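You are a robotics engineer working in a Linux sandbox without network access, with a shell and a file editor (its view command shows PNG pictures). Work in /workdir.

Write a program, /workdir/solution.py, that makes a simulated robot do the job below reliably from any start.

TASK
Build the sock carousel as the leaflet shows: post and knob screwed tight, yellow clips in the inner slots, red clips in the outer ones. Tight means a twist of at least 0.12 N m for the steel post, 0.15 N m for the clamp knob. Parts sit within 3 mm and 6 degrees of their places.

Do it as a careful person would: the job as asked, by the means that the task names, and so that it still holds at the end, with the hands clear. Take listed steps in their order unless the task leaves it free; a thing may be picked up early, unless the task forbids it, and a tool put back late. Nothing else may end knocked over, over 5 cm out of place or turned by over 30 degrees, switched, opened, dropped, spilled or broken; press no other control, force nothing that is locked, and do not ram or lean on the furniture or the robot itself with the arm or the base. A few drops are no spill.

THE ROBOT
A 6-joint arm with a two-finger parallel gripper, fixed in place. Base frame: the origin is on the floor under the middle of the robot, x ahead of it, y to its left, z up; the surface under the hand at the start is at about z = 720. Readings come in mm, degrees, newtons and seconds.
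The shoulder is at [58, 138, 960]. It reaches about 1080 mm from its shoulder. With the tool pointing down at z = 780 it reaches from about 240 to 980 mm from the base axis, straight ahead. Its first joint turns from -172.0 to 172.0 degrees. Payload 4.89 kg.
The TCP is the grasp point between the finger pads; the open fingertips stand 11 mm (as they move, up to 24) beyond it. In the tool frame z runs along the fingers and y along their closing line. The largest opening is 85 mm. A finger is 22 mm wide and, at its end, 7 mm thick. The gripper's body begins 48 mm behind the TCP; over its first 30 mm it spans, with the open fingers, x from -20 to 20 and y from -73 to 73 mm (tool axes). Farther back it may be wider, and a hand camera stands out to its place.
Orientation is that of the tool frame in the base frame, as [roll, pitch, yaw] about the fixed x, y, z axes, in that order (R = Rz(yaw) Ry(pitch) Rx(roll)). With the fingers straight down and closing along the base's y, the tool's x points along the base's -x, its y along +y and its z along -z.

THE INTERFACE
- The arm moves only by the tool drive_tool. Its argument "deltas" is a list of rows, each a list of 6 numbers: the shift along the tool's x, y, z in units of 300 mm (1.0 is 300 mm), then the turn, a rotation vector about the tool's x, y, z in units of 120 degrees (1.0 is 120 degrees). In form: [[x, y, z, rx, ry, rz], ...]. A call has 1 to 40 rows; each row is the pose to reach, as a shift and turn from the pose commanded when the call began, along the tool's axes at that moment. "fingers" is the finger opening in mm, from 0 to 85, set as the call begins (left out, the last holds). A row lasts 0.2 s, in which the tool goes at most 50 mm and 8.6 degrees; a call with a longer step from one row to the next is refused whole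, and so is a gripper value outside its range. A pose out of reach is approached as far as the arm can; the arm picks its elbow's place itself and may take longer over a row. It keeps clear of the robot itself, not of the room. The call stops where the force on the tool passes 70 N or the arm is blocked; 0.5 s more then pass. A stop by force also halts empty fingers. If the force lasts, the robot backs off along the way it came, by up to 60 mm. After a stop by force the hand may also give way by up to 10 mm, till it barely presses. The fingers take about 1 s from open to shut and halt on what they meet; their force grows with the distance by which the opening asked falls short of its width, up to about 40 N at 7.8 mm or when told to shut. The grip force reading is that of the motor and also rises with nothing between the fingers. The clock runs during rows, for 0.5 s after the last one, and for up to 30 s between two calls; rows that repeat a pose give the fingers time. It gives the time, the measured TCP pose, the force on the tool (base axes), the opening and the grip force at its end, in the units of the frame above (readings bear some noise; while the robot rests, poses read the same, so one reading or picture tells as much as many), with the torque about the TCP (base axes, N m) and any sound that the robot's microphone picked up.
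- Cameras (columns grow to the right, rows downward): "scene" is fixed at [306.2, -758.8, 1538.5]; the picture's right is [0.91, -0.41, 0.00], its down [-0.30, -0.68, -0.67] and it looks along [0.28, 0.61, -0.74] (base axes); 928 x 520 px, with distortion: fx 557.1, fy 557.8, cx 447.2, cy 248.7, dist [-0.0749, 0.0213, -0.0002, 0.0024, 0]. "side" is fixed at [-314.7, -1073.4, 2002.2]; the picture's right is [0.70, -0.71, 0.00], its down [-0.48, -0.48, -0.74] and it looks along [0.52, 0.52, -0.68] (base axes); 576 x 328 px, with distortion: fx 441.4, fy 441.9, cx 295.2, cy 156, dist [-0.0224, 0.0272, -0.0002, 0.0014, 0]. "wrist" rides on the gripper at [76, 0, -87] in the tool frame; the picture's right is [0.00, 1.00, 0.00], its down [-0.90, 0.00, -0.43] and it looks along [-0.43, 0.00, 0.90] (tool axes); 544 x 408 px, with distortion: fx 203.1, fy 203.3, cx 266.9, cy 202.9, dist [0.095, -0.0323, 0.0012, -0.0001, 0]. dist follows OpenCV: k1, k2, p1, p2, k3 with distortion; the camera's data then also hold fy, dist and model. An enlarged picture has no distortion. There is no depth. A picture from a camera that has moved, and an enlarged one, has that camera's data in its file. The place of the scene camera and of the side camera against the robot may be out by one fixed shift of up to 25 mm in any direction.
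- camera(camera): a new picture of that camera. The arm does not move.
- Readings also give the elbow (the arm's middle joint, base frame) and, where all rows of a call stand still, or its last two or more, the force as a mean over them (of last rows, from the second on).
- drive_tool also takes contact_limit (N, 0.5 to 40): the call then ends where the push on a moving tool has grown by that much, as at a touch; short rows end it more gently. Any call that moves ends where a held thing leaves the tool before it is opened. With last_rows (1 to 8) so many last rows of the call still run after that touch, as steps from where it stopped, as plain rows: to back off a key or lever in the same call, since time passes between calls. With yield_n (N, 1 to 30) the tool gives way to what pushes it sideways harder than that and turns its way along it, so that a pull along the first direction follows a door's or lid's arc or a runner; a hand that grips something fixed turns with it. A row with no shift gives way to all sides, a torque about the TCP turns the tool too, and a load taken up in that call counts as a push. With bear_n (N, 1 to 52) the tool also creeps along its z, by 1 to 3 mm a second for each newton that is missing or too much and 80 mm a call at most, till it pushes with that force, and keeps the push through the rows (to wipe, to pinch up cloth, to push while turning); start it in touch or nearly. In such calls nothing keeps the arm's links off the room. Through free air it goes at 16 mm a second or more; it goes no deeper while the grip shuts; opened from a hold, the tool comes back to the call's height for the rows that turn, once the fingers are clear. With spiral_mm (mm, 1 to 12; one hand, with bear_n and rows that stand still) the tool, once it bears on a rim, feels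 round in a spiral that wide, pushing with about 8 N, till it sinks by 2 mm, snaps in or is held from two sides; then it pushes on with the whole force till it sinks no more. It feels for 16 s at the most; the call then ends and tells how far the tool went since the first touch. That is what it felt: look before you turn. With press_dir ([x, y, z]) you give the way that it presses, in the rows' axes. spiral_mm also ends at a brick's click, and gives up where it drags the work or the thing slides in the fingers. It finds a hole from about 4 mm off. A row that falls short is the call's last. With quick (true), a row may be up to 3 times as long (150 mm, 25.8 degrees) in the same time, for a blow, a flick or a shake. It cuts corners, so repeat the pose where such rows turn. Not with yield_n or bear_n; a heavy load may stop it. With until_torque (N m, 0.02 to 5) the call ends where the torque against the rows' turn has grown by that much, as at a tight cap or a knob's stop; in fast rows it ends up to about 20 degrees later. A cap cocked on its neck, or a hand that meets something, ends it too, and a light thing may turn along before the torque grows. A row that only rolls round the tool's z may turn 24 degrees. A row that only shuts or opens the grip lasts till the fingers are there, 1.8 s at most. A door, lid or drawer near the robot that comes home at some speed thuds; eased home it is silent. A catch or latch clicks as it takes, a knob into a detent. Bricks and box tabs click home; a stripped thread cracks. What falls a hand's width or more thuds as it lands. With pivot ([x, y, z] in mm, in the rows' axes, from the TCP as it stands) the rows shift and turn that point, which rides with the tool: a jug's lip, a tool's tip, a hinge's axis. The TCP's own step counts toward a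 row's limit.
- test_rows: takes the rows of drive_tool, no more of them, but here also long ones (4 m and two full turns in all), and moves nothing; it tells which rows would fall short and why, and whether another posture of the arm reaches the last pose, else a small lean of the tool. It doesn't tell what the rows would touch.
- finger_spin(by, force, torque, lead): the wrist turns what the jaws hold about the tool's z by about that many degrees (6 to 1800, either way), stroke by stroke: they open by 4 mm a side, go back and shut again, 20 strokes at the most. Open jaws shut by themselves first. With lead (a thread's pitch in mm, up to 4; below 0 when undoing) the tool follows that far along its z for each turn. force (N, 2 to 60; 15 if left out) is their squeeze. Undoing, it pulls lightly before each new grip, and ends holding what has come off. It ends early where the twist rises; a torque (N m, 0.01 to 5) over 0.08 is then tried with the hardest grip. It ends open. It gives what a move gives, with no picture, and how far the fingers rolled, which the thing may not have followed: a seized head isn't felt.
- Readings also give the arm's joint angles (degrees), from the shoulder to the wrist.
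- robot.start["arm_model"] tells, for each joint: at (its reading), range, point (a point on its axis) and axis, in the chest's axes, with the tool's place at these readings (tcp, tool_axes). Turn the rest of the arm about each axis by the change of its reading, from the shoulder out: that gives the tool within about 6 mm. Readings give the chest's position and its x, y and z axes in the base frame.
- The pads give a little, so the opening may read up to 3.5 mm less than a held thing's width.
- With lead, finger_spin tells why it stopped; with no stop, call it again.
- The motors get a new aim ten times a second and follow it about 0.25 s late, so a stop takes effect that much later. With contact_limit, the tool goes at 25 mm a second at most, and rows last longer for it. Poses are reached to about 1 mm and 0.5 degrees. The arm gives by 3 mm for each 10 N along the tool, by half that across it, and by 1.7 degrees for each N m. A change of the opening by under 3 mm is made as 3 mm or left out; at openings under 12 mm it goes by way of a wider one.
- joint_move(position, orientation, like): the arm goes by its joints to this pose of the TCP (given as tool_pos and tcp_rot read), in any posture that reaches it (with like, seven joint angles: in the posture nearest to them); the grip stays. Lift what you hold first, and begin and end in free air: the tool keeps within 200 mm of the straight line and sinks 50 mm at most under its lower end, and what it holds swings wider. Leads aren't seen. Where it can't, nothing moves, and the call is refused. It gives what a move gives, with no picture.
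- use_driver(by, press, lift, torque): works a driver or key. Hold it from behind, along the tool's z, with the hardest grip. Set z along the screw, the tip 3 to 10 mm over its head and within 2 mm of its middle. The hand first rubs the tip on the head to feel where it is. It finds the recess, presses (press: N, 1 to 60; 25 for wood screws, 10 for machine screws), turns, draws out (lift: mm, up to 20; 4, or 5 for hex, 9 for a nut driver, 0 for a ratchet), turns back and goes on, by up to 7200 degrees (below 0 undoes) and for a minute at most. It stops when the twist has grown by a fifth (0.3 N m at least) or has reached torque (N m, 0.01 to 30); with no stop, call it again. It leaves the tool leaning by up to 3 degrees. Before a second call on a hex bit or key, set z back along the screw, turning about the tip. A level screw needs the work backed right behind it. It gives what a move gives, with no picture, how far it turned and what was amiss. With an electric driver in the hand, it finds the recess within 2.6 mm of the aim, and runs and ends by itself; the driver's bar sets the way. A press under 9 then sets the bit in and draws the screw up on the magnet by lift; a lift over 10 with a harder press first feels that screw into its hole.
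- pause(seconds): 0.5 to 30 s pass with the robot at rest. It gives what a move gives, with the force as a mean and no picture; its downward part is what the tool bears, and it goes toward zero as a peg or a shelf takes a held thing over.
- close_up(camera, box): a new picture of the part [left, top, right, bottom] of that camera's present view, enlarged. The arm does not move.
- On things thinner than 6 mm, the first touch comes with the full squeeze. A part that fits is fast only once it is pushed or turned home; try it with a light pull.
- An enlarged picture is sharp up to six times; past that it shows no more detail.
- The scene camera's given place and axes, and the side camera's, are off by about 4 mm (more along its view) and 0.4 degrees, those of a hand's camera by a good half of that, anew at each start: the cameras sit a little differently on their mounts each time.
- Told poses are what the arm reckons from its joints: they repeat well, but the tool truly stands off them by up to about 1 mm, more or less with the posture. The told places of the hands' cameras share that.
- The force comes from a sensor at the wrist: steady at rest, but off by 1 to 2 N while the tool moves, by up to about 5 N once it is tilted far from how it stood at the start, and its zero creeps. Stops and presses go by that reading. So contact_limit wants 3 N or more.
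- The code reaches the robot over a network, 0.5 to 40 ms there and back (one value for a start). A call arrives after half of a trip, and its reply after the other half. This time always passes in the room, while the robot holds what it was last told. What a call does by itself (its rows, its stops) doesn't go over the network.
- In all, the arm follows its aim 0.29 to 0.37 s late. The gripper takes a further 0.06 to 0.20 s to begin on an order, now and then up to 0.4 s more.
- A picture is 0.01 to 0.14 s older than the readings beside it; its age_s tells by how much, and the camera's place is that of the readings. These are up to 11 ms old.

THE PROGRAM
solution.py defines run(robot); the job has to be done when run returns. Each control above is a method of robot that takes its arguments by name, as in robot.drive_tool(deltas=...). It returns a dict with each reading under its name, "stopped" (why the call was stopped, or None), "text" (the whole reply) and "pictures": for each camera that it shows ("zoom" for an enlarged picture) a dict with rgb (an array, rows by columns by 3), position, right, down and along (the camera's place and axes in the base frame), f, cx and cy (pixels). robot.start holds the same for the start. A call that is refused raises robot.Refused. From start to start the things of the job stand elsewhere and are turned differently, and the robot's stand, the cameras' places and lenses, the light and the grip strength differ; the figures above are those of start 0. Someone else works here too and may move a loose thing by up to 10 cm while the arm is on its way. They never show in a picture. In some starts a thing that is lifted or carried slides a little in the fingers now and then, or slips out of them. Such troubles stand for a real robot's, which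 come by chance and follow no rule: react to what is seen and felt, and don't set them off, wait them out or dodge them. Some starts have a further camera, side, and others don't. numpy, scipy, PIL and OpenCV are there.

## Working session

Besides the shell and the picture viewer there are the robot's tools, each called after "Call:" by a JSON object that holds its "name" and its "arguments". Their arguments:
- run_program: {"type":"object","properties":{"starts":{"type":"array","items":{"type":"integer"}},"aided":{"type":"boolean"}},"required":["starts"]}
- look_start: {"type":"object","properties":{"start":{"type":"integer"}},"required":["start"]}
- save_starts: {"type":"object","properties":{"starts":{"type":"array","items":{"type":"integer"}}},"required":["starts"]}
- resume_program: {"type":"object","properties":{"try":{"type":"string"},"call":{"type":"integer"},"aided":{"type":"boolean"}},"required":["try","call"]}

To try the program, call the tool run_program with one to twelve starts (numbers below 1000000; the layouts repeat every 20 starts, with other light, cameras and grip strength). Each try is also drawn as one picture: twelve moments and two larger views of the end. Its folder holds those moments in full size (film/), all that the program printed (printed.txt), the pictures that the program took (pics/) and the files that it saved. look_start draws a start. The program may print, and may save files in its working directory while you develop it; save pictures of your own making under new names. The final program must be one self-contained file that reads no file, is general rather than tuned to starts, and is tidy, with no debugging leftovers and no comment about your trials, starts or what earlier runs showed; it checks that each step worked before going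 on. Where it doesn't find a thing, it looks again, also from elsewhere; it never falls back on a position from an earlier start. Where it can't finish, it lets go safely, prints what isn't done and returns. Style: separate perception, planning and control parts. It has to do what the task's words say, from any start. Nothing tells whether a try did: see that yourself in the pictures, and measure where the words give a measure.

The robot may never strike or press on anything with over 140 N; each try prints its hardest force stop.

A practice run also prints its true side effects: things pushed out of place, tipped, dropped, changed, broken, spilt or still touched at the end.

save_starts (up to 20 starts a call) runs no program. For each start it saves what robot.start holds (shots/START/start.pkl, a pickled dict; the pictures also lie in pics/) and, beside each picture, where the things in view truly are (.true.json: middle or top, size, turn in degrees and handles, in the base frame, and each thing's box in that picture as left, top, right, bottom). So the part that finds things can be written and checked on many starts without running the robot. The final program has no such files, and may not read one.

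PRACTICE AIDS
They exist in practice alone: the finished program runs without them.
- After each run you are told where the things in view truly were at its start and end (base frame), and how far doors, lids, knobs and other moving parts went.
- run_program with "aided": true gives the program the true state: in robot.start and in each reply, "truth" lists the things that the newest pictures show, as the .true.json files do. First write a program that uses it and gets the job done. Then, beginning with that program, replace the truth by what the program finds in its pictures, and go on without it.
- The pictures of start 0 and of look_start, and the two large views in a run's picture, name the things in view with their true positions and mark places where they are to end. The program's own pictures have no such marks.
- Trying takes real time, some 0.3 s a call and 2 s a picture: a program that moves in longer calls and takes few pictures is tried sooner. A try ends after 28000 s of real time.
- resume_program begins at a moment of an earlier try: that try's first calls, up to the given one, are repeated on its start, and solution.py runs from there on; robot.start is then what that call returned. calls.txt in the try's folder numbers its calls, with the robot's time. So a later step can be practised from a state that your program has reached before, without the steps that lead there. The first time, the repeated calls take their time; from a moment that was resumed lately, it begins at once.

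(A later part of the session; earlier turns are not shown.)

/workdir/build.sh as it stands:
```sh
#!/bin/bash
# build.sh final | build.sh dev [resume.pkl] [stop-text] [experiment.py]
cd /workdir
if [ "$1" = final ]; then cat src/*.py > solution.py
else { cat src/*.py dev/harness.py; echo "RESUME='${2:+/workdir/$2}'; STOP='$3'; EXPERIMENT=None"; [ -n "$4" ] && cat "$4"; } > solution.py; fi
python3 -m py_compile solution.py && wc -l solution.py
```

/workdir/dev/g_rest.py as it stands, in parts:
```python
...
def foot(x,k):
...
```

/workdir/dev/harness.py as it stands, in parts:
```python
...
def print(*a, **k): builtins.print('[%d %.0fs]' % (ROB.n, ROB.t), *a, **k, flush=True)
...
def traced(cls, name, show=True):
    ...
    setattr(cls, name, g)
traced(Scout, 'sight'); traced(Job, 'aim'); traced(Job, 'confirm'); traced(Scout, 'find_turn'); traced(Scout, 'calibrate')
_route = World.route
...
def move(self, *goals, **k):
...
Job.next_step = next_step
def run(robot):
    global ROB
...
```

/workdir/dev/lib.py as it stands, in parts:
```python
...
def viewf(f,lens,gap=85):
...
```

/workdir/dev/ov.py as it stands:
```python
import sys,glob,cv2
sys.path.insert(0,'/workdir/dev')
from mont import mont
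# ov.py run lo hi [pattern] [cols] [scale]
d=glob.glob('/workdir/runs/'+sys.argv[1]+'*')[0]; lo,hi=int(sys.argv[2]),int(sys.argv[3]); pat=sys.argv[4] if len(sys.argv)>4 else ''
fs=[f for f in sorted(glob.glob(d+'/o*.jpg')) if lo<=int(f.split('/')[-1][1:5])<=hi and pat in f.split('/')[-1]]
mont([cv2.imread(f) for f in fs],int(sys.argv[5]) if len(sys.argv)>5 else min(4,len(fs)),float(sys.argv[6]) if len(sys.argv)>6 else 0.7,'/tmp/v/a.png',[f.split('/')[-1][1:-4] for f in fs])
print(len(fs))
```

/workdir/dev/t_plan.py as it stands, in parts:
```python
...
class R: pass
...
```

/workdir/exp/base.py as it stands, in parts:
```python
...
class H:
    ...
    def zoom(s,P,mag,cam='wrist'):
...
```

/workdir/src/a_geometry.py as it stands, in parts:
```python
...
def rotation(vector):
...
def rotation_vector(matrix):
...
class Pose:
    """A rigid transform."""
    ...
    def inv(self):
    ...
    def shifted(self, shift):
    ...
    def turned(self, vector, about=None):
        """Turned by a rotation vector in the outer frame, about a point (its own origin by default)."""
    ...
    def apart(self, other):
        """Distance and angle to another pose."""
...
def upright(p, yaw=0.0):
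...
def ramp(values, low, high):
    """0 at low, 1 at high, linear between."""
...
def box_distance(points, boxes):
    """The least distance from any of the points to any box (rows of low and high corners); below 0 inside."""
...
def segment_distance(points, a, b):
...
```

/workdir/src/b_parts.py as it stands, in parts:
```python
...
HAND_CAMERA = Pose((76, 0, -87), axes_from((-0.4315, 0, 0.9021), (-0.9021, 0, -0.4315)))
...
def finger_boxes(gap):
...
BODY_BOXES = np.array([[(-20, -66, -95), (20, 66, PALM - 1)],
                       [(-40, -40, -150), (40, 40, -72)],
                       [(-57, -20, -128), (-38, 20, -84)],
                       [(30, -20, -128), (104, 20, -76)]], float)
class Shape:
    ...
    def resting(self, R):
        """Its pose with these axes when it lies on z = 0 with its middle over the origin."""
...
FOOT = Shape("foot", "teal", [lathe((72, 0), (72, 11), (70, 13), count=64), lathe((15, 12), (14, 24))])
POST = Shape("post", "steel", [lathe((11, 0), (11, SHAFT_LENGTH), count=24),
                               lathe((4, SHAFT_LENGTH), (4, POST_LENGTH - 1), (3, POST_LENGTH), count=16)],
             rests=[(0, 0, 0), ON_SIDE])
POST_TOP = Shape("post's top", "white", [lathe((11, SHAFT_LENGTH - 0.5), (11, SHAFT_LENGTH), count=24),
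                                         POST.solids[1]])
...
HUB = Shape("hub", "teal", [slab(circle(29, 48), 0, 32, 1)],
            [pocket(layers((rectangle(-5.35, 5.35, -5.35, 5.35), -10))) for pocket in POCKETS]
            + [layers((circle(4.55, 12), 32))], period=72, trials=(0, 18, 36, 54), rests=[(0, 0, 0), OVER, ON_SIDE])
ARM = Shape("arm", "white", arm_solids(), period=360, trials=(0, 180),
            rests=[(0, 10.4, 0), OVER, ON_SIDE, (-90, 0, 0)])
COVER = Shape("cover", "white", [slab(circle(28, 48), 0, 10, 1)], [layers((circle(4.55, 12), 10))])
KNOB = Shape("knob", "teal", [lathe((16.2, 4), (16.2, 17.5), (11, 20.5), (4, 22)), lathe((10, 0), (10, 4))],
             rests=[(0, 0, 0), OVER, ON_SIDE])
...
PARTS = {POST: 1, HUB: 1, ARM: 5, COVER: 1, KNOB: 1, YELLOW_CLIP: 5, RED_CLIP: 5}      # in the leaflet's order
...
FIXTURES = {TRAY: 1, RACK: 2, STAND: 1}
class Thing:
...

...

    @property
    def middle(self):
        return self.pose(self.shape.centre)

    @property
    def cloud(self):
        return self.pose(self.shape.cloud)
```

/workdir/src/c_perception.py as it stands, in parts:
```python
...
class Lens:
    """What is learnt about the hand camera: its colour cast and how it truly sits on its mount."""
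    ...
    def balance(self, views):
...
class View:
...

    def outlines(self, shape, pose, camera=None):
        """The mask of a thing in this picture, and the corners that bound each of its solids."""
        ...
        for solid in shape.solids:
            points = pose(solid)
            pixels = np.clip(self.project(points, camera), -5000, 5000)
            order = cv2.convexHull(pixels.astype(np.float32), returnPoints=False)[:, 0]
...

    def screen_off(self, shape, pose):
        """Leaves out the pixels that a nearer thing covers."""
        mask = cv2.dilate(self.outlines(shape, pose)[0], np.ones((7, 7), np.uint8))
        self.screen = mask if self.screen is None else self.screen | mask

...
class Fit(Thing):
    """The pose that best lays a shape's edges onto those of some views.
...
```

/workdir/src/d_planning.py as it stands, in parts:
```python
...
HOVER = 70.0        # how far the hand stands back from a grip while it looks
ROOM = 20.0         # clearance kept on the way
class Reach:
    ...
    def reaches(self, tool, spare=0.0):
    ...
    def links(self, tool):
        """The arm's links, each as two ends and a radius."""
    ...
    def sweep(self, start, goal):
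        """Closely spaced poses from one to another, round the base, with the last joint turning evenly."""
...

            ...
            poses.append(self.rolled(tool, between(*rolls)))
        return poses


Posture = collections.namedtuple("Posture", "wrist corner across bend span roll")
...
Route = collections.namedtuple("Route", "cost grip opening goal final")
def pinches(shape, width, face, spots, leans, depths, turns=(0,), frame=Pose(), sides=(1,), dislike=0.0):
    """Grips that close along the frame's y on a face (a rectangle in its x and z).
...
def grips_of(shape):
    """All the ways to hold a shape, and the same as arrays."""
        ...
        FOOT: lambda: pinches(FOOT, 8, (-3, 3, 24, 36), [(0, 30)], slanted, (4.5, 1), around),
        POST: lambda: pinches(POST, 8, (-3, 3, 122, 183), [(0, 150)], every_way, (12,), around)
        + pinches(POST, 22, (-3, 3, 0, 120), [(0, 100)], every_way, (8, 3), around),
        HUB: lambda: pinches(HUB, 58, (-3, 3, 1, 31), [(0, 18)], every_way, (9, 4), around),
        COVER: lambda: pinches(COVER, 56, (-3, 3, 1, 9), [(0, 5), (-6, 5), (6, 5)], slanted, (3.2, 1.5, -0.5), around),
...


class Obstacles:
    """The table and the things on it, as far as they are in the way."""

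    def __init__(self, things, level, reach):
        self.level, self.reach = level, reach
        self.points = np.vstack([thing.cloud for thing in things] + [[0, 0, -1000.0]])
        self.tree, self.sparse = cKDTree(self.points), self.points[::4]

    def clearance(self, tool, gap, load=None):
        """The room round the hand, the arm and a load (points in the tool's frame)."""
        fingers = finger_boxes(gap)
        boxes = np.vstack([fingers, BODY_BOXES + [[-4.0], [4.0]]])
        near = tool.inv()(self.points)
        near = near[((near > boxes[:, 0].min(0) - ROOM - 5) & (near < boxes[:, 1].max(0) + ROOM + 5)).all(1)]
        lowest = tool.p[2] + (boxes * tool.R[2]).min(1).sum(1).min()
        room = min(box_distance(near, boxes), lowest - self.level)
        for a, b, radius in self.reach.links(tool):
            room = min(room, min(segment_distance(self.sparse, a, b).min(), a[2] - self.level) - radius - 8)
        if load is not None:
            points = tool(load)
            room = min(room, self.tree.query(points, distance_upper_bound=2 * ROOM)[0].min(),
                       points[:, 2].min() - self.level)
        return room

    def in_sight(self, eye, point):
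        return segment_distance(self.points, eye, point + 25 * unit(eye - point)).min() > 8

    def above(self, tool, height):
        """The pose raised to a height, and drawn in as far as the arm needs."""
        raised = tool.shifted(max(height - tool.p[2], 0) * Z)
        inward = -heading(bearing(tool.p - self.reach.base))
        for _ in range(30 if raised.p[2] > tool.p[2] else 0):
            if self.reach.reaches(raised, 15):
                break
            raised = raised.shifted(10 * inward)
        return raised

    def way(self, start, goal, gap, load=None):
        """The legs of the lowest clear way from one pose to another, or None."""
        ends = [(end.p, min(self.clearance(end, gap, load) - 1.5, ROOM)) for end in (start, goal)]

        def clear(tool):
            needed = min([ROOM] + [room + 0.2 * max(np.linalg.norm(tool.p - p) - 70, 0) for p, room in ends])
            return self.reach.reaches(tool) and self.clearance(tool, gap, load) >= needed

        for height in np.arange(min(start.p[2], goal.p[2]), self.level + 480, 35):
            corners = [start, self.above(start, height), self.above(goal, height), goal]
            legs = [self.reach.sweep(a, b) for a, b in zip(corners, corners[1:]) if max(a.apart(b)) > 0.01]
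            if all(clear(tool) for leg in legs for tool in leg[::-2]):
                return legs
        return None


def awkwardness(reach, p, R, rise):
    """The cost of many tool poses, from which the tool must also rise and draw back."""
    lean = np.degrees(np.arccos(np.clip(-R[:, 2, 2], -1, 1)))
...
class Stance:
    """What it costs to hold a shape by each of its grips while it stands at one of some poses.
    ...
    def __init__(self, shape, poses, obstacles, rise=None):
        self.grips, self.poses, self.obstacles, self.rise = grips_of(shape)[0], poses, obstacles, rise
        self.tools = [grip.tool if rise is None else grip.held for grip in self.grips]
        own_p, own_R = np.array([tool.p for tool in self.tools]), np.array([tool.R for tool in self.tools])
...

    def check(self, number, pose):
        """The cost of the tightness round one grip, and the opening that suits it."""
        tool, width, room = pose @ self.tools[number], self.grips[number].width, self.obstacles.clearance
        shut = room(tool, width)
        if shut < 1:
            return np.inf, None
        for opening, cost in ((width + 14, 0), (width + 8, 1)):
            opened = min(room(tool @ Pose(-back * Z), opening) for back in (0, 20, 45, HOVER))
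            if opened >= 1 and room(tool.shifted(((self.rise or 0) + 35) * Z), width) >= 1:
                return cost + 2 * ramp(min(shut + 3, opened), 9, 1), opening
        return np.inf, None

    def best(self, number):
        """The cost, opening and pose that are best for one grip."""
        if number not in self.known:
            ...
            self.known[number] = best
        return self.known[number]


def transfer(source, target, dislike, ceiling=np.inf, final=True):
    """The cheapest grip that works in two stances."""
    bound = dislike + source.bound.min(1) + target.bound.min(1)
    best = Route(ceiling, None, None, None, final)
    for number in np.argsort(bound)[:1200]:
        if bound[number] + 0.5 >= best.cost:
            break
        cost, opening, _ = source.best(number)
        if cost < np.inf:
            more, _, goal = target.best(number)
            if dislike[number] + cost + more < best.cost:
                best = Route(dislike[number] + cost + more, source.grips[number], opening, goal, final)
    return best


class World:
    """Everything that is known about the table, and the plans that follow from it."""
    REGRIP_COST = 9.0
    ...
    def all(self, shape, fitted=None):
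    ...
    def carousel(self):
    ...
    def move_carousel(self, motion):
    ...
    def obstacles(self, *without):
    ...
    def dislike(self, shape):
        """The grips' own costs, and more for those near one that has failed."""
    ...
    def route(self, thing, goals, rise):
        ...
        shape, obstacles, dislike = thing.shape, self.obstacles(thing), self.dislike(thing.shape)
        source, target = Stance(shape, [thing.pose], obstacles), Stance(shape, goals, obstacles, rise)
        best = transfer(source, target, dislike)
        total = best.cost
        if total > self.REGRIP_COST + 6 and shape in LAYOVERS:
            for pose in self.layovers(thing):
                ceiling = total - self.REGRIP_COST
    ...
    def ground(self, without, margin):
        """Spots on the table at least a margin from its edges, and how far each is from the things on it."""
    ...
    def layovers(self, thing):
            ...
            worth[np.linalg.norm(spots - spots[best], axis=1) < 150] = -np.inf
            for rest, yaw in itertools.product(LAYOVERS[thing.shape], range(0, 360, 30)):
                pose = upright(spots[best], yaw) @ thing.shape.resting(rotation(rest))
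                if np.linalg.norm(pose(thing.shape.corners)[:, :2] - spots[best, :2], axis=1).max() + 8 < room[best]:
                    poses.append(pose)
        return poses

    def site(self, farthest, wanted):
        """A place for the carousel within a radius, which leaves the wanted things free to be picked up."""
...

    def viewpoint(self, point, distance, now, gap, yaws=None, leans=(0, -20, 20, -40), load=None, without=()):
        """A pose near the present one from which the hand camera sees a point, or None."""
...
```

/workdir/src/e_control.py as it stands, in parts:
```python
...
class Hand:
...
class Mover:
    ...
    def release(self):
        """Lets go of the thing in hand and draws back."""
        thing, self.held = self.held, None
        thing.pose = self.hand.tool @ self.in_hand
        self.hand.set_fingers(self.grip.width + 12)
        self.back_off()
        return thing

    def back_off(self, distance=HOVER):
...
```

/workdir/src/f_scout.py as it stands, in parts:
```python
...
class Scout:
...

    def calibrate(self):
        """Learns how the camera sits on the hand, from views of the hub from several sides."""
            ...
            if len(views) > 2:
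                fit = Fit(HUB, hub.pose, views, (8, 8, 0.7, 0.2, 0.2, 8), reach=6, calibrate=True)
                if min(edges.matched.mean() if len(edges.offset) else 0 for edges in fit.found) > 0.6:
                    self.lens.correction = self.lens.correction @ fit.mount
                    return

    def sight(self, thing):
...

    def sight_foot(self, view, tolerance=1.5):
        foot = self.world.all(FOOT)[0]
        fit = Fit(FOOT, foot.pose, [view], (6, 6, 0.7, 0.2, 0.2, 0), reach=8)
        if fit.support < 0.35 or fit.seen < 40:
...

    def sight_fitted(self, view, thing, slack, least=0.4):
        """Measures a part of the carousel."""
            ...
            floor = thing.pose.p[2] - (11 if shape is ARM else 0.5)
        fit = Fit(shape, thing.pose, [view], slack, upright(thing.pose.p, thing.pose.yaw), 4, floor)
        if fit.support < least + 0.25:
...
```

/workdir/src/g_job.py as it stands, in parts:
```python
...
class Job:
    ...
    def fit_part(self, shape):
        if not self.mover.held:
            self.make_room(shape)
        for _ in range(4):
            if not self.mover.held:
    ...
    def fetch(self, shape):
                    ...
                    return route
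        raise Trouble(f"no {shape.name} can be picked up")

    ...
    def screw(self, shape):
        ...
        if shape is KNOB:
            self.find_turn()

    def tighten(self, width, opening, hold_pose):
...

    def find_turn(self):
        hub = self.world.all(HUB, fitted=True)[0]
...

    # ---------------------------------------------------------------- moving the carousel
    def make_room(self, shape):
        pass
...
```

View /tmp/v/a.png

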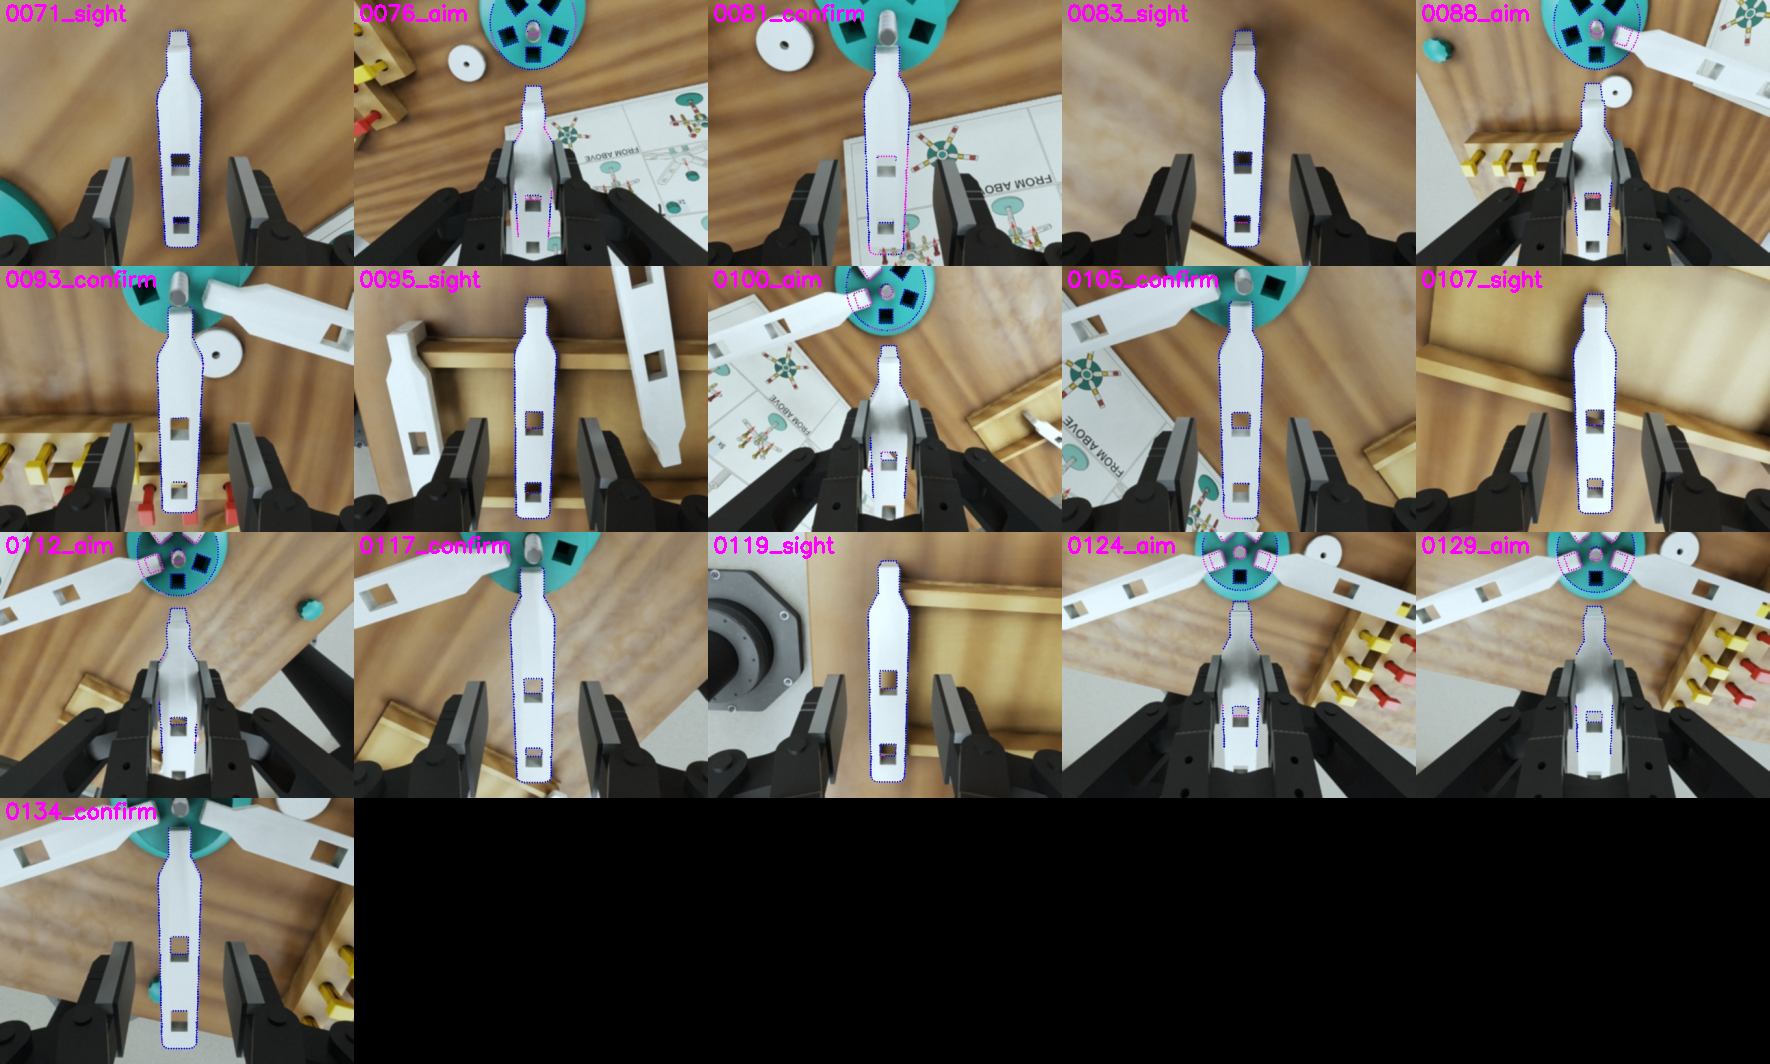

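```bash
cd /workdir && python3 - <<'E'
import re
def sub(f,a,b,n=1):
    s=open(f).read(); assert s.count(a)>=1,(f,a); open(f,'w').write(s.replace(a,b) if n==0 else s.replace(a,b,n))
def between(f,a,b,new):
    s=open(f).read(); i=s.index(a); j=s.index(b,i); open(f,'w').write(s[:i]+new+s[j:])
f='src/d_planning.py'
between(f,'class Obstacles:','    def above(self','''class Obstacles:
    """The table and the things on it, as far as they are in the way."""
    HAND_CORES = np.array([(0, 0, -110, 36), (0, 45, -72, 18), (0, -45, -72, 18), (50, 0, -102, 19),
                           (84, 0, -102, 19), (0, 0, -175, 45), (0, 0, -225, 45)], float)

    def __init__(self, things, level, reach):
        self.level, self.reach = level, reach
        points = np.vstack([thing.cloud for thing in things] + [[0, 0, -1000.0]])
        self.points = points[np.argsort(points[:, 2])]
        self.tree, self.heights = cKDTree(self.points), self.points[:, 2].copy()

    def over(self, height):
        return self.points[np.searchsorted(self.heights, height):]

    def clearance(self, tool, gap, load=None):
        """The room round the hand, the arm and a load (points in the tool's frame)."""
        boxes = np.vstack([finger_boxes(gap), BODY_BOXES + [[-4.0], [4.0]]])
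        lowest = tool.p[2] + (boxes * tool.R[2]).min(1).sum(1).min()
        room = min(lowest - self.level, 1.5 * ROOM)
        if room < -2:
            return room
        near = self.over(lowest - room)
        near = tool.inv()(near[abs(near[:, 1] - tool.p[1]) < 200])
        near = near[((near > boxes[:, 0].min(0) - room - 2) & (near < boxes[:, 1].max(0) + room + 2)).all(1)]
        room = min(room, box_distance(near, boxes))
        for a, b, radius in self.reach.links(tool):
            near = self.over(min(a[2], b[2]) - radius - 8 - room)[::4]
            room = min(room, segment_distance(near, a, b).min(initial=a[2] - self.level) - radius - 8)
        if load is not None:
            points = tool(load)
            room = min(room, self.tree.query(points, distance_upper_bound=2 * ROOM)[0].min(),
                       points[:, 2].min() - self.level)
        return room

    def crowd(self, tool):
        """A quick test of whether something lies well inside the hand, there or on its way up."""
        centres = tool(self.HAND_CORES[:, :3]) + np.outer((0, 60, 120), Z)[:, None]
        return (self.tree.query(centres, distance_upper_bound=45)[0] < self.HAND_CORES[:, 3]).any()

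    def overhang(self, points):
        """Whether anything is in the way of points that rise."""
        high = self.over(points[:, 2].max() + 25)
        return len(high) > 0 and cKDTree(high[:, :2]).query(points[::3, :2])[0].min() < 9

''')
between(f,'    def way(self','def awkwardness','''    def way(self, start, goal, gap, load=None):
        """The legs of the lowest clear way from one pose to another, or None."""
        ends = [(end.p, self.clearance(end, gap, load) - 1.5) for end in (start, goal)]

        def clear(tool, wanted):
            needed = min([wanted] + [room + 0.2 * max(np.linalg.norm(tool.p - p) - 70, 0) for p, room in ends])
            return self.reach.reaches(tool) and self.clearance(tool, gap, load) >= needed

        heights = np.arange(min(start.p[2], goal.p[2], self.level + 479), self.level + 480, 35)
        for wanted, height in itertools.product((ROOM, 10, 4), heights):
            corners = [start, self.above(start, height), self.above(goal, height), goal]
            legs = [self.reach.sweep(a, b) for a, b in zip(corners, corners[1:]) if max(a.apart(b)) > 0.01]
            if all(clear(tool, wanted) for leg in legs for tool in leg[::-2]):
                return legs
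        return None


''')
between(f,'    def check(self, number, pose)','    def best(self','''    def check(self, number, pose):
        """The cost of the tightness round one grip, and the opening that suits it."""
        tool, width, room = pose @ self.tools[number], self.grips[number].width, self.obstacles.clearance
        hover = tool @ Pose(-HOVER * Z)
        if self.obstacles.crowd(tool) or self.obstacles.crowd(hover) or (shut := room(tool, width)) < 1:
            return np.inf, None
        overhead = min(room(end.shifted(rise * Z), width + 8) for end in (tool, hover) for rise in (45, 90, 135))
        for opening, cost in ((width + 14, 0), (width + 8, 1)) if overhead > 6 else ():
            opened = min(room(tool @ Pose(-back * Z), opening) for back in (0, 20, 45, HOVER))
            if opened >= 1:
                return cost + 2 * ramp(min(shut + 3, opened), 9, 1) + 2 * ramp(overhead, ROOM, 6), opening
        return np.inf, None

''')
between(f,'def transfer(','class World','''def transfer(source, target, dislike, ceiling=np.inf, final=True):
    """The cheapest grip that works in two stances."""
    bound = dislike + source.bound.min(1) + target.bound.min(1)
    best, passed = Route(ceiling, None, None, None, final), 0
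    for number in np.argsort(bound)[:1500]:
        if bound[number] + 0.5 >= best.cost or passed > 25:
            break
        cost, opening, _ = source.best(number)
        if cost + dislike[number] + target.bound[number].min() < best.cost:
            more, _, goal = target.best(number)
            passed += more < np.inf
            if dislike[number] + cost + more < best.cost:
                best = Route(dislike[number] + cost + more, source.grips[number], opening, goal, final)
    return best


''')
sub(f,'''        source, target = Stance(shape, [thing.pose], obstacles), Stance(shape, goals, obstacles, rise)
''','''        if obstacles.overhang(thing.cloud):
            return None
        source, target = Stance(shape, [thing.pose], obstacles), Stance(shape, goals, obstacles, rise)
''')
sub(f,'''        if total > self.REGRIP_COST + 6 and shape in LAYOVERS:
''','''        if total > self.REGRIP_COST + 6 and shape in LAYOVERS and source.is_open():
''')
sub(f,'''        return self.known[number]
''','''        return self.known[number]

    def is_open(self):
        """Whether there is any grip at all."""
        bound = self.bound.min(1) + grips_of(self.shape)[1]
        return any(self.best(number)[0] < np.inf for number in np.argsort(bound)[:1500])
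''')
sub(f,'''        self.grips, self.poses, self.obstacles, self.rise = grips_of(shape)[0], poses, obstacles, rise
''','''        self.shape, self.grips, self.poses, self.obstacles = shape, grips_of(shape)[0], poses, obstacles
''')
sub(f,'''pinches(POST, 8, (-3, 3, 122, 183), [(0, 150)], every_way, (12,), around)
''','''pinches(POST, 8, (-3, 3, 122, 183), [(0, 150)], every_way, (12,), around)
        + pinches(POST, 8, (-3, 3, 122, 183), [(0, 180)], (0, -10, 10), (24, 14, 5.5), around, dislike=1)
''')
f='src/c_perception.py'
sub(f,'''    def outlines(self, shape, pose, camera=None):''','''    def outlines(self, shape, pose, camera=None, above=-np.inf):''')
sub(f,'''            points = pose(solid)
            pixels''','''            points = np.maximum(pose(solid), (-np.inf, -np.inf, above))
            pixels''')
sub(f,'''    def screen_off(self, shape, pose):
        """Leaves out the pixels that a nearer thing covers."""
        mask = cv2.dilate(self.outlines(shape, pose)[0],''','''    def screen_off(self, shape, pose, above=-np.inf):
        """Leaves out the pixels that a nearer thing covers, or its part above a height."""
        mask = cv2.dilate(self.outlines(shape, pose, above=above)[0],''')
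f='src/f_scout.py'
sub(f,'''                fit = Fit(HUB, hub.pose, views, (8, 8, 0.7, 0.2, 0.2, 8), reach=6, calibrate=True)
''','''                guess = hub.pose.shifted((self.world.level - hub.cloud[:, 2].min()) * Z)
                fit = Fit(HUB, guess, views, (8, 8, 1, 0.2, 0.2, 8), reach=6, calibrate=True)
''')
sub(f,'''                    self.lens.correction = self.lens.correction @ fit.mount
''','''                    self.lens.correction = self.lens.correction @ fit.mount
                    self.world.level += (fit.middle - guess(HUB.centre))[2]
''')
sub(f,'''        fit = Fit(shape, thing.pose, [view], slack, upright(''','''        self.screen_carousel(view, thing)
        fit = Fit(shape, thing.pose, [view], slack, upright(''')
sub(f,'''        fit = Fit(FOOT, foot.pose, [view]''','''        self.screen_carousel(view, foot)
        fit = Fit(FOOT, foot.pose, [view]''')
sub(f,'''    def sight_foot(self''','''    def screen_carousel(self, view, thing):
        """Leaves out of a view whatever of the carousel stands higher than a thing."""
        for other in self.world.carousel():
            if other.top > thing.top + 5:
                view.screen_off(other.shape, other.pose, thing.top)

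    def sight_foot(self''')
sub('src/b_parts.py','''    @property
    def cloud(self):
        return self.pose(self.shape.cloud)''','''    @property
    def top(self):
        return self.pose(self.shape.corners)[:, 2].max()

    @property
    def cloud(self):
        return self.pose(self.shape.cloud)''')
E
cat > dev/ed.py <<'E'
def sub(f,a,b,n=1):
    f='/workdir/src/'+[x for x in __import__('os').listdir('/workdir/src') if x.startswith(f)][0] if len(f)==1 else f
    s=open(f).read(); assert s.count(a)>=1,(f,a); open(f,'w').write(s.replace(a,b) if n==0 else s.replace(a,b,n))
def between(f,a,b,new):
    f='/workdir/src/'+[x for x in __import__('os').listdir('/workdir/src') if x.startswith(f)][0] if len(f)==1 else f
    s=open(f).read(); i=s.index(a); j=s.index(b,i) if b else len(s); open(f,'w').write(s[:i]+new+s[j:])
E
cat > /tmp/t1.py <<'E'
exec(open('/workdir/dev/lib.py').read())
fs=sorted(glob.glob('/workdir/runs/010_start17/pics/*zoom.png'))
lens=Lens(); vs=[viewf(f,lens) for f in fs[:10]]; lens.balance(vs[:6])
for sz in (0.01,1,2,5):
    g=upright((549.5,63.5,720),9)
    f=Fit(HUB,g,vs[6:10],(8,8,sz,.2,.2,8),reach=6,calibrate=True)
    print(sz,f.pose.p,f.mount.p,HAND_CAMERA.R@f.mount.p,rotation_vector(f.mount.R),f.support,f.moved[12:])
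E
python3 /tmp/t1.py; python3 dev/t_plan.py 0 2
```

```text
0.01 [549.15  63.28 720.  ] [-0.62 -0.74 -4.42] [ 2.57 -0.62 -3.67] [-0.01 -0.12 -0.05] 0.9781144781144782 [-0.09  0.58  0.42  0.02 -0.67 -0.17  0.04  0.11 -0.22  0.02 -0.03 -0.09]
1 [549.15  63.28 718.44] [-0.61 -1.39 -3.06] [ 2.57 -0.61 -2.16] [-0.01 -0.12 -0.05] 0.978675645342312 [-0.09  0.08  0.16  0.02 -0.16  0.01  0.04  0.09 -0.17  0.02 -0.04 -0.05]
2 [549.15  63.28 718.08] [-0.6  -1.54 -2.75] [ 2.57 -0.6  -1.82] [-0.01 -0.13 -0.04] 0.9781144781144782 [-0.09 -0.04  0.1   0.02 -0.04  0.05  0.04  0.09 -0.16  0.02 -0.05 -0.04]
5 [549.15  63.28 717.95] [-0.6  -1.6  -2.64] [ 2.58 -0.6  -1.69] [-0.01 -0.13 -0.05] 0.9781144781144782 [-0.1  -0.08  0.08  0.02 -0.    0.07  0.04  0.09 -0.16  0.02 -0.05 -0.03]
foot 240 2652 0.2s
post 1416 908 0.2s
hub 1152 778 0.1s
cover 1536 426 0.1s
knob 1728 284 0.1s
arm 1750 1086 1.5s
yellow clip 152 316 0.0s
start 0 True 8.1s foot r 705.0
   cover r=419 cost 1.4 [ 5. -3. 23.] lean 0/0 j6 7/0 70  2.8s
   knob NONE r=573 0.0s
   yellow clip NONE r=762 0.0s
   yellow clip NONE r=719 0.0s
   yellow clip r=679 cost 4.9 [ 8.  0. 29.] lean 20/20 j6 33/34 32  0.2s
start 2 True 8.3s foot r 661.0
   arm r=472 cost 10.2 [ 44.   0. -23.] lean 23/60 j6 -135/-19 38 VIA tilt 90 0.8s
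   arm r=647 cost 5.4 [31.  0. 21.] lean 9/5 j6 -110/142 38  0.1s
   cover r=830 cost 2.8 [ 4.  7. 23.] lean 8/8 j6 94/0 70  2.0s
   knob NONE r=541 0.0s
   yellow clip NONE r=689 0.0s
   yellow clip r=736 cost 7.5 [-0. -8. 29.] lean 20/20 j6 -26/-40 40  0.2s
   yellow clip r=642 cost 6.6 [ 0.  4. 30.] lean 10/10 j6 -44/-27 40  0.2s
```

```bash
cd /workdir && python3 - <<'E'
exec(open('dev/ed.py').read())
sub('f',"(8, 8, 1, 0.2, 0.2, 8), reach=6, calibrate","(8, 8, 2.5, 0.2, 0.2, 8), reach=6, calibrate")
between('d','    def site(self','    def viewpoint(','''    def hindrance(self, spots, wanted):
        """How much the carousel would hinder the rest of the job at each spot, above all the wanted things."""
        radius = np.hypot(*spots[:, :2].T)
        cost = (np.maximum(radius - 770, 0) / 35) ** 2 + (np.maximum(520 - radius, 0) / 35) ** 2
        for thing in self.things:
            high = thing.cloud[thing.cloud[:, 2] > self.level + 115, :2]
            if thing.fitted or thing.shape in FIXTURES:
                continue
            if thing.shape in PARTS:
                weight = 20 if thing in wanted else {POST: 0, HUB: 0.5, ARM: 1.5}.get(thing.shape, 7)
                cost += weight * ramp(np.linalg.norm((spots - thing.middle)[:, :2], axis=1), 260, 160) ** 2
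            elif len(high):
                cost += 20 * ramp(cKDTree(high).query(spots[:, :2])[0], 260, 160) ** 2
        return cost

    def better_site(self, wanted=()):
        """A place that is worth carrying the carousel to, and how high to lift it on the way; None if none is."""
        here = self.all(FOOT)[0].pose.p
        spots, room = self.ground(self.carousel(), 90)
        far = np.linalg.norm(spots - here, axis=1)
        cost = self.hindrance(spots, wanted) + 2 + far / 120 + 1.5 * ramp(room, 110, 82)
        cost[(room < 82) | (far < 35)] = np.inf
        low = self.obstacles(*self.carousel()).points[::3]
        best = self.hindrance(here[None], wanted)[0] + 6 * bool(wanted), None
        for number in np.argsort(cost)[:200]:
            under = low[segment_distance(low * (1, 1, 0), here * (1, 1, 0), spots[number] * (1, 1, 0)) < 78]
            over = max(under[:, 2].max(initial=0) - self.level, 0)
            if over < 45 and cost[number] + 8 * bool(over) < best[0]:
                best = cost[number] + 8 * bool(over), (spots[number], over)
        return best[1]

    def handle(self):
        """The part by which the carousel is carried."""
        return (self.all(KNOB, fitted=True) or self.all(POST, fitted=True) or self.all(FOOT))[0]

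    def carrying_route(self, site):
        handle = self.handle()
        goal = handle.pose.shifted((site - self.all(FOOT)[0].pose.p) * (1, 1, 0))
        route = transfer(Stance(handle.shape, [handle.pose], self.obstacles(handle)),
                         Stance(handle.shape, [goal], self.obstacles(*self.carousel()), 0), self.dislike(handle.shape))
        return route if route.grip is not None else None

''')
sub('d','''            for rest, yaw in itertools.product(LAYOVERS[thing.shape], range(0, 360, 30)):
''','''            for rest in LAYOVERS[thing.shape]:
              for yaw in range(0, 360, 30) if thing.shape is ARM or any(rest) else [0]:
''')
between('d',"            for rest in LAYOVERS[thing.shape]:","        return poses\n\n    def hindrance",'''            for rest, yaw in itertools.product(LAYOVERS[thing.shape], range(0, 360, 30)):
                pose = upright(spots[best], yaw) @ thing.shape.resting(rotation(rest))
                span = np.linalg.norm(pose(thing.shape.corners)[:, :2] - spots[best, :2], axis=1).max()
                if span + 8 < room[best] and (any(rest) or not yaw):
                    poses.append(pose)
''')
between('g','    def make_room(self','def run(','''    def make_room(self, wanted=()):
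        """Carries the carousel to a better place, if there is one; tells whether it did."""
        world, mover, hand = self.world, self.mover, self.hand
        site, over = world.better_site(wanted) or (None, 0)
        route = None if site is None else world.carrying_route(site)
        if route is None:
            return False
        handle = world.handle()
        mover.travel(handle.pose @ route.grip.tool @ Pose(-HOVER * Z), route.opening)
        self.scout.sight_axis(hand.view(self.scout.axis_marks()))
        mover.take(handle, route.grip, handle.pose @ route.grip.tool)
        start, up, shift = hand.tool, (over + 14) * Z, (site - world.all(FOOT)[0].pose.p) * (1, 1, 0)
        hand.move(start.shifted(up), step=4)
        print("carry", hand.force, hand.gap, over, shift)
        hand.move(start.shifted(up + shift), step=10)
        print("carry", hand.force, hand.gap)
        hand.move(start.shifted(shift), step=3, contact_limit=28)
        world.move_carousel(Pose((hand.tool.p - start.p) * (1, 1, 0)))
        mover.let_go()
        self.scout.find_carousel_again()
        return True


''')
sub('g','''        if not self.mover.held:
            self.make_room(shape)
''','''        if shape in (POST, COVER) and not self.mover.held:
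            self.make_room()
''')
sub('g','''        raise Trouble(f"no {shape.name} can be picked up")''','''        self.make_room(world.all(shape, fitted=False))
        raise Trouble(f"no {shape.name} can be picked up")''')
between('g','    def find_turn(self):','    # ---------------------------------------------------------------- moving','')
sub('g','            self.find_turn()\n','            self.scout.find_carousel_again()\n')
sub('e','''        thing, self.held = self.held, None
        thing.pose = self.hand.tool @ self.in_hand
        self.hand.set_fingers(self.grip.width + 12)
        self.back_off()
        return thing
''','''        thing = self.held
        thing.pose = self.hand.tool @ self.in_hand
        self.let_go()
        return thing

    def let_go(self):
        self.held = None
        self.hand.set_fingers(self.grip.width + 12)
        self.back_off()
''')
sub('f','''    def calibrate(self):''','''    def find_carousel_again(self):
        """Measures the carousel from above, after it has been moved or turned."""
        foot = self.world.all(FOOT)[0]
        self.look_at(foot.pose(100 * Z), 330)
        self.sight_foot(self.mover.view(foot.pose(FOOT.corners), 20), 0.0)
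        if self.world.all(HUB, fitted=True) and not self.find_turn([self.mover.view()]):
            raise Trouble("the arms are not seen")

    def look_at(self, point, distance):
        tool = self.world.viewpoint(point, distance, self.hand.tool, self.hand.gap, load=self.mover.load)
        if tool is None:
            raise Trouble("there is no place to look from")
        self.mover.travel(tool)

    def calibrate(self):''')
sub('f','''    def sight_fitted(self''','''    def sight_handle(self):
        """Measures the part by which the carousel is carried."""
        handle = self.world.handle()
        view = self.mover.view(handle.pose((POST_TOP if handle.shape is POST else handle.shape).corners), 16)
        fit = self.sight_fitted(view, handle, (4, 4, 0.7, 0.2, 0.2, 0))
        if fit is None:
            raise Trouble(f"the {handle.shape.name} is not where it was")
        self.world.move_carousel(Pose((fit.middle - handle.pose(fit.shape.centre)) * (1, 1, 0)))

    def sight_fitted(self''')
sub('g',"self.scout.sight_axis(hand.view(self.scout.axis_marks()))","self.scout.sight_handle()")
sub('dev/harness.py',"traced(Scout, 'find_turn');","traced(Scout, 'find_turn'); traced(Scout, 'sight_handle');")
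E
cat > exp/lvl.py <<'E'
def EXPERIMENT(job):
    job.work()
E
./build.sh dev runs/011_start17/ck0134.pkl "" exp/lvl.py
```

```text
1833 solution.py
```

Call:
{"name": "resume_program", "arguments": {"try": "011_start17", "call": 134}}

```text
start 17: the program ran to its end; ended at 660 s after 183 calls; force stops 0; side effects: cd cover is still touched; picture: runs/012_start17/film.png
truly, at the start (base frame, mm): carousel foot middle [726.0, -104.0, 738.0], turned -177.0 degrees; pocketed hub middle [550.0, 63.0, 736.0], turned 63.0 degrees; white carousel arm middle [799.0, 68.0, 726.0], turned -49.0 degrees; white carousel arm middle [564.0, 271.0, 742.0], turned -92.0 degrees; white carousel arm middle [489.0, 257.0, 742.0], turned -88.0 degrees; white carousel arm middle [634.0, 314.0, 742.0], turned 106.0 degrees; white carousel arm middle [829.0, 286.0, 726.0], turned -149.0 degrees; round hub cover middle [757.0, -224.0, 725.0], turned 176.0 degrees; yellow sock clip middle [512.0, -323.0, 764.0], turned -91.0 degrees; yellow sock clip middle [562.0, -324.0, 764.0], turned -91.0 degrees; yellow sock clip middle [612.0, -325.0, 764.0], turned -91.0 degrees; yellow sock clip middle [662.0, -326.0, 764.0], turned -91.0 degrees; yellow sock clip middle [712.0, -328.0, 764.0], turned -91.0 degrees; red sock clip middle [573.0, -394.0, 764.0], turned -90.0 degrees; red sock clip middle [623.0, -393.0, 764.0], turned -90.0 degrees; red sock clip middle [673.0, -393.0, 764.0], turned -90.0 degrees
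truly, at the end (base frame, mm): carousel foot middle [706.0, 31.0, 738.0], turned -176.0 degrees; pocketed hub middle [706.0, 31.0, 880.0], turned 34.0 degrees; white carousel arm middle [789.0, 1.0, 887.0], turned -20.0 degrees; white carousel arm middle [760.0, 101.0, 887.0], turned 52.0 degrees; white carousel arm middle [621.0, 6.0, 887.0], turned -164.0 degrees; white carousel arm middle [657.0, 104.0, 887.0], turned 124.0 degrees; white carousel arm middle [704.0, -57.0, 887.0], turned -92.0 degrees; round hub cover middle [743.0, 27.0, 957.0], turned -166.0 degrees; yellow sock clip middle [512.0, -323.0, 764.0], turned -91.0 degrees; yellow sock clip middle [562.0, -324.0, 764.0], turned -91.0 degrees; yellow sock clip middle [612.0, -325.0, 764.0], turned -91.0 degrees; yellow sock clip middle [662.0, -326.0, 764.0], turned -91.0 degrees; yellow sock clip middle [712.0, -328.0, 764.0], turned -91.0 degrees; red sock clip middle [573.0, -394.0, 764.0], turned -90.0 degrees; red sock clip middle [623.0, -393.0, 764.0], turned -90.0 degrees; red sock clip middle [673.0, -393.0, 764.0], turned -90.0 degrees
, 'rack': 2, 'stand': 1, 'cover': 1, 'knob': 1, 'yellow clip': 5, 'red clip': 5} 6.0s corr [-0.6  -1.97 -1.82] [-0.01 -0.13 -0.04]
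[260 529s]    route cover [ 757.3 -224.5  717. ] yaw 1.2 tilt 0.0 cost 1.7 at [ 0.  0. 23.] lean 0/0 j6 0/-15 open 70  2.7s
[262 542s]    sight cover sup 0.99 n233 moved [-1.06  0.38 -0.39 -0.06 -0.14  0.  ] tries 1
[263 546s]    move err [0.46 0.56 0.27] F [-0.1  0.7 -0.3] gap 70.4
[267 553s]    aim cover sup 0.91 n155 moved [ 0.69  0.04  0.27  0.02 -0.26  0.  ] tries 1
[267 553s]    aim post's top sup 0.81 n21 moved [-0.38 -0.62 -0.01  0.01 -0.01  0.  ] tries 1
[267 553s] trouble (fit the cover): the post is not where it was
[271 559s]    stop: stopped in row 9: the force on the tool changed by as much as was asked; the commanded pose now lies on the ro
[271 559s]    move err [ 0.05 -0.11  2.65] F [ 0.2  0.1 -0.5] gap 55.7
[285 582s]    stock True {'leaflet': 1, 'tray': 1, 'rack': 2, 'stand': 1, 'cover': 1, 'knob': 1, 'yellow clip': 5, 'red clip': 5} 6.3s corr [-0.6  -1.97 -1.82] [-0.01 -0.13 -0.04]
[285 582s]    route cover [ 757.5 -224.8  717.2] yaw 1.5 tilt 0.0 cost 1.6 at [ 0.  0. 23.] lean 0/0 j6 0/-15 open 70  3.0s
[287 596s]    sight cover sup 0.99 n233 moved [-1.52  0.58 -0.29 -0.1  -0.17  0.  ] tries 1
[288 599s]    move err [-0.01  0.86 -0.7 ] F [-0.1  1.  -0.7] gap 70.4
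[292 606s]    aim cover sup 0.87 n154 moved [-0.35  0.    0.02  0.2  -0.24  0.  ] tries 1
[292 606s]    aim post's top sup 0.88 n21 moved [-0.31 -0.82 -0.    0.02 -0.01  0.  ] tries 1
[292 606s] trouble (fit the cover): the post is not where it was
[296 613s]    stop: stopped in row 9: the force on the tool changed by as much as was asked; the commanded pose now lies on the ro
[296 613s]    move err [ 0.26 -0.67  2.2 ] F [-0.5  1.  -0.2] gap 55.7
[310 635s]    stock True {'leaflet': 1, 'tray': 1, 'rack': 2, 'stand': 1, 'cover': 1, 'knob': 1, 'yellow clip': 5, 'red clip': 5} 6.7s corr [-0.6  -1.97 -1.82] [-0.01 -0.13 -0.04]
[310 635s]    route cover [ 757.9 -225.3  717.2] yaw 1.3 tilt 0.0 cost 1.6 at [ 0.  0. 23.] lean 0/0 j6 0/-15 open 70  3.3s
[312 650s]    sight cover sup 0.99 n233 moved [-1.62  0.6  -0.38 -0.13 -0.2   0.  ] tries 1
[313 654s]    move err [ 0.6   0.22 -0.32] F [-0.2  0.9 -0.7] gap 70.4
[317 660s]    aim cover sup 0.85 n153 moved [ 0.51  0.27 -0.13  0.02 -0.25  0.  ] tries 1
[317 660s]    aim post's top sup 0.87 n20 moved [-0.25 -0.52  0.    0.01 -0.01  0.  ] tries 1
[317 660s] trouble (fit the cover): the post is not where it was
```

```bash
cd /workdir && head -24 runs/012_start17/printed.txt | cut -c1-190; python3 dev/ov.py 012 0 170 "" 4 0.7
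```

```text
[136 282s]    sight_handle post's top sup 0.89 n43 moved [ 0.24  0.17  0.05  0.01 -0.01  0.  ] tries 1
[137 286s]    move err [ 0.32 -0.15 -0.05] F [-0.6  0.4  0. ] gap 21.6
[139 289s] carry [ -0.5   0.5 -19.6] 7.3 0 [-20.75 134.13   0.  ]
[140 292s] carry [  0.    0.6 -19.3] 7.3
[141 294s]    move err [ 0.55 -0.43  0.3 ] F [ -0.4   1.  -18.2] gap 7.3
[146 298s]    find_turn arms sup 0.97 n982 moved [ 0.36 -0.95  0.44 -1.26 -0.77  0.96] tries 1
[146 298s]    route cover [ 756.8 -224.2  719.6] yaw 3.3 tilt 0.0 cost 1.6 at [-5.  3. 22.] lean 0/0 j6 -2/0 open 70  2.7s
[148 304s]    sight cover sup 0.99 n232 moved [-1.43 -0.13 -2.53 -0.05 -0.16  0.  ] tries 1
[149 308s]    move err [-0.6   0.28  0.79] F [-0.2  0.7 -0.2] gap 70.4
[153 315s]    aim cover sup 0.83 n154 moved [-0.15  0.34  1.18  0.16 -0.22 -0.  ] tries 1
[153 315s]    aim post's top sup 0.86 n23 moved [-0.3  -0.54 -0.02  0.01 -0.01  0.  ] tries 1
[153 315s] trouble (fit the cover): the post is not where it was
[165 333s]    stock True {'leaflet': 1, 'tray': 1, 'rack': 2, 'stand': 1, 'knob': 1, 'yellow clip': 5, 'red clip': 5} 5.6s corr [-0.6  -1.97 -1.82] [-0.01 -0.13 -0.04]
[167 341s]    aim cover sup 0.81 n157 moved [ 0.11  0.16  0.2   0.06  0.03 -0.  ] tries 1
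[167 341s]    aim post's top sup 0.82 n23 moved [-0.24 -0.58 -0.01  0.02 -0.01  0.  ] tries 1
[167 341s] trouble (fit the cover): the post is not where it was
[171 348s]    stop: stopped in row 9: the force on the tool changed by as much as was asked; the commanded pose now lies on the ro
[171 348s]    move err [-0.03 -0.52  2.28] F [0.2 0.7 0. ] gap 55.7
[185 370s]    stock True {'leaflet': 1, 'tray': 1, 'rack': 2, 'stand': 1, 'cover': 1, 'knob': 1, 'yellow clip': 5, 'red clip': 5} 6.1s corr [-0.6  -1.97 -1.82] [-0.01 -0.13 -0.04]
[185 370s]    route cover [ 756.8 -225.3  717.1] yaw 1.7 tilt 0.0 cost 1.6 at [ 0.  0. 23.] lean 0/0 j6 -0/-15 open 70  3.0s
[187 384s]    sight cover sup 0.99 n233 moved [-1.23  0.51 -0.47 -0.08 -0.16  0.  ] tries 1
[188 388s]    move err [ 0.44 -0.32  0.53] F [-0.4  0.4 -0.3] gap 70.0
[192 394s]    aim cover sup 0.88 n155 moved [ 0.72  0.13  0.66 -0.   -0.53 -0.  ] tries 1
[192 394s]    aim post's top sup 0.87 n20 moved [-0.24 -0.64  0.    0.01 -0.    0.  ] tries 1
5
```

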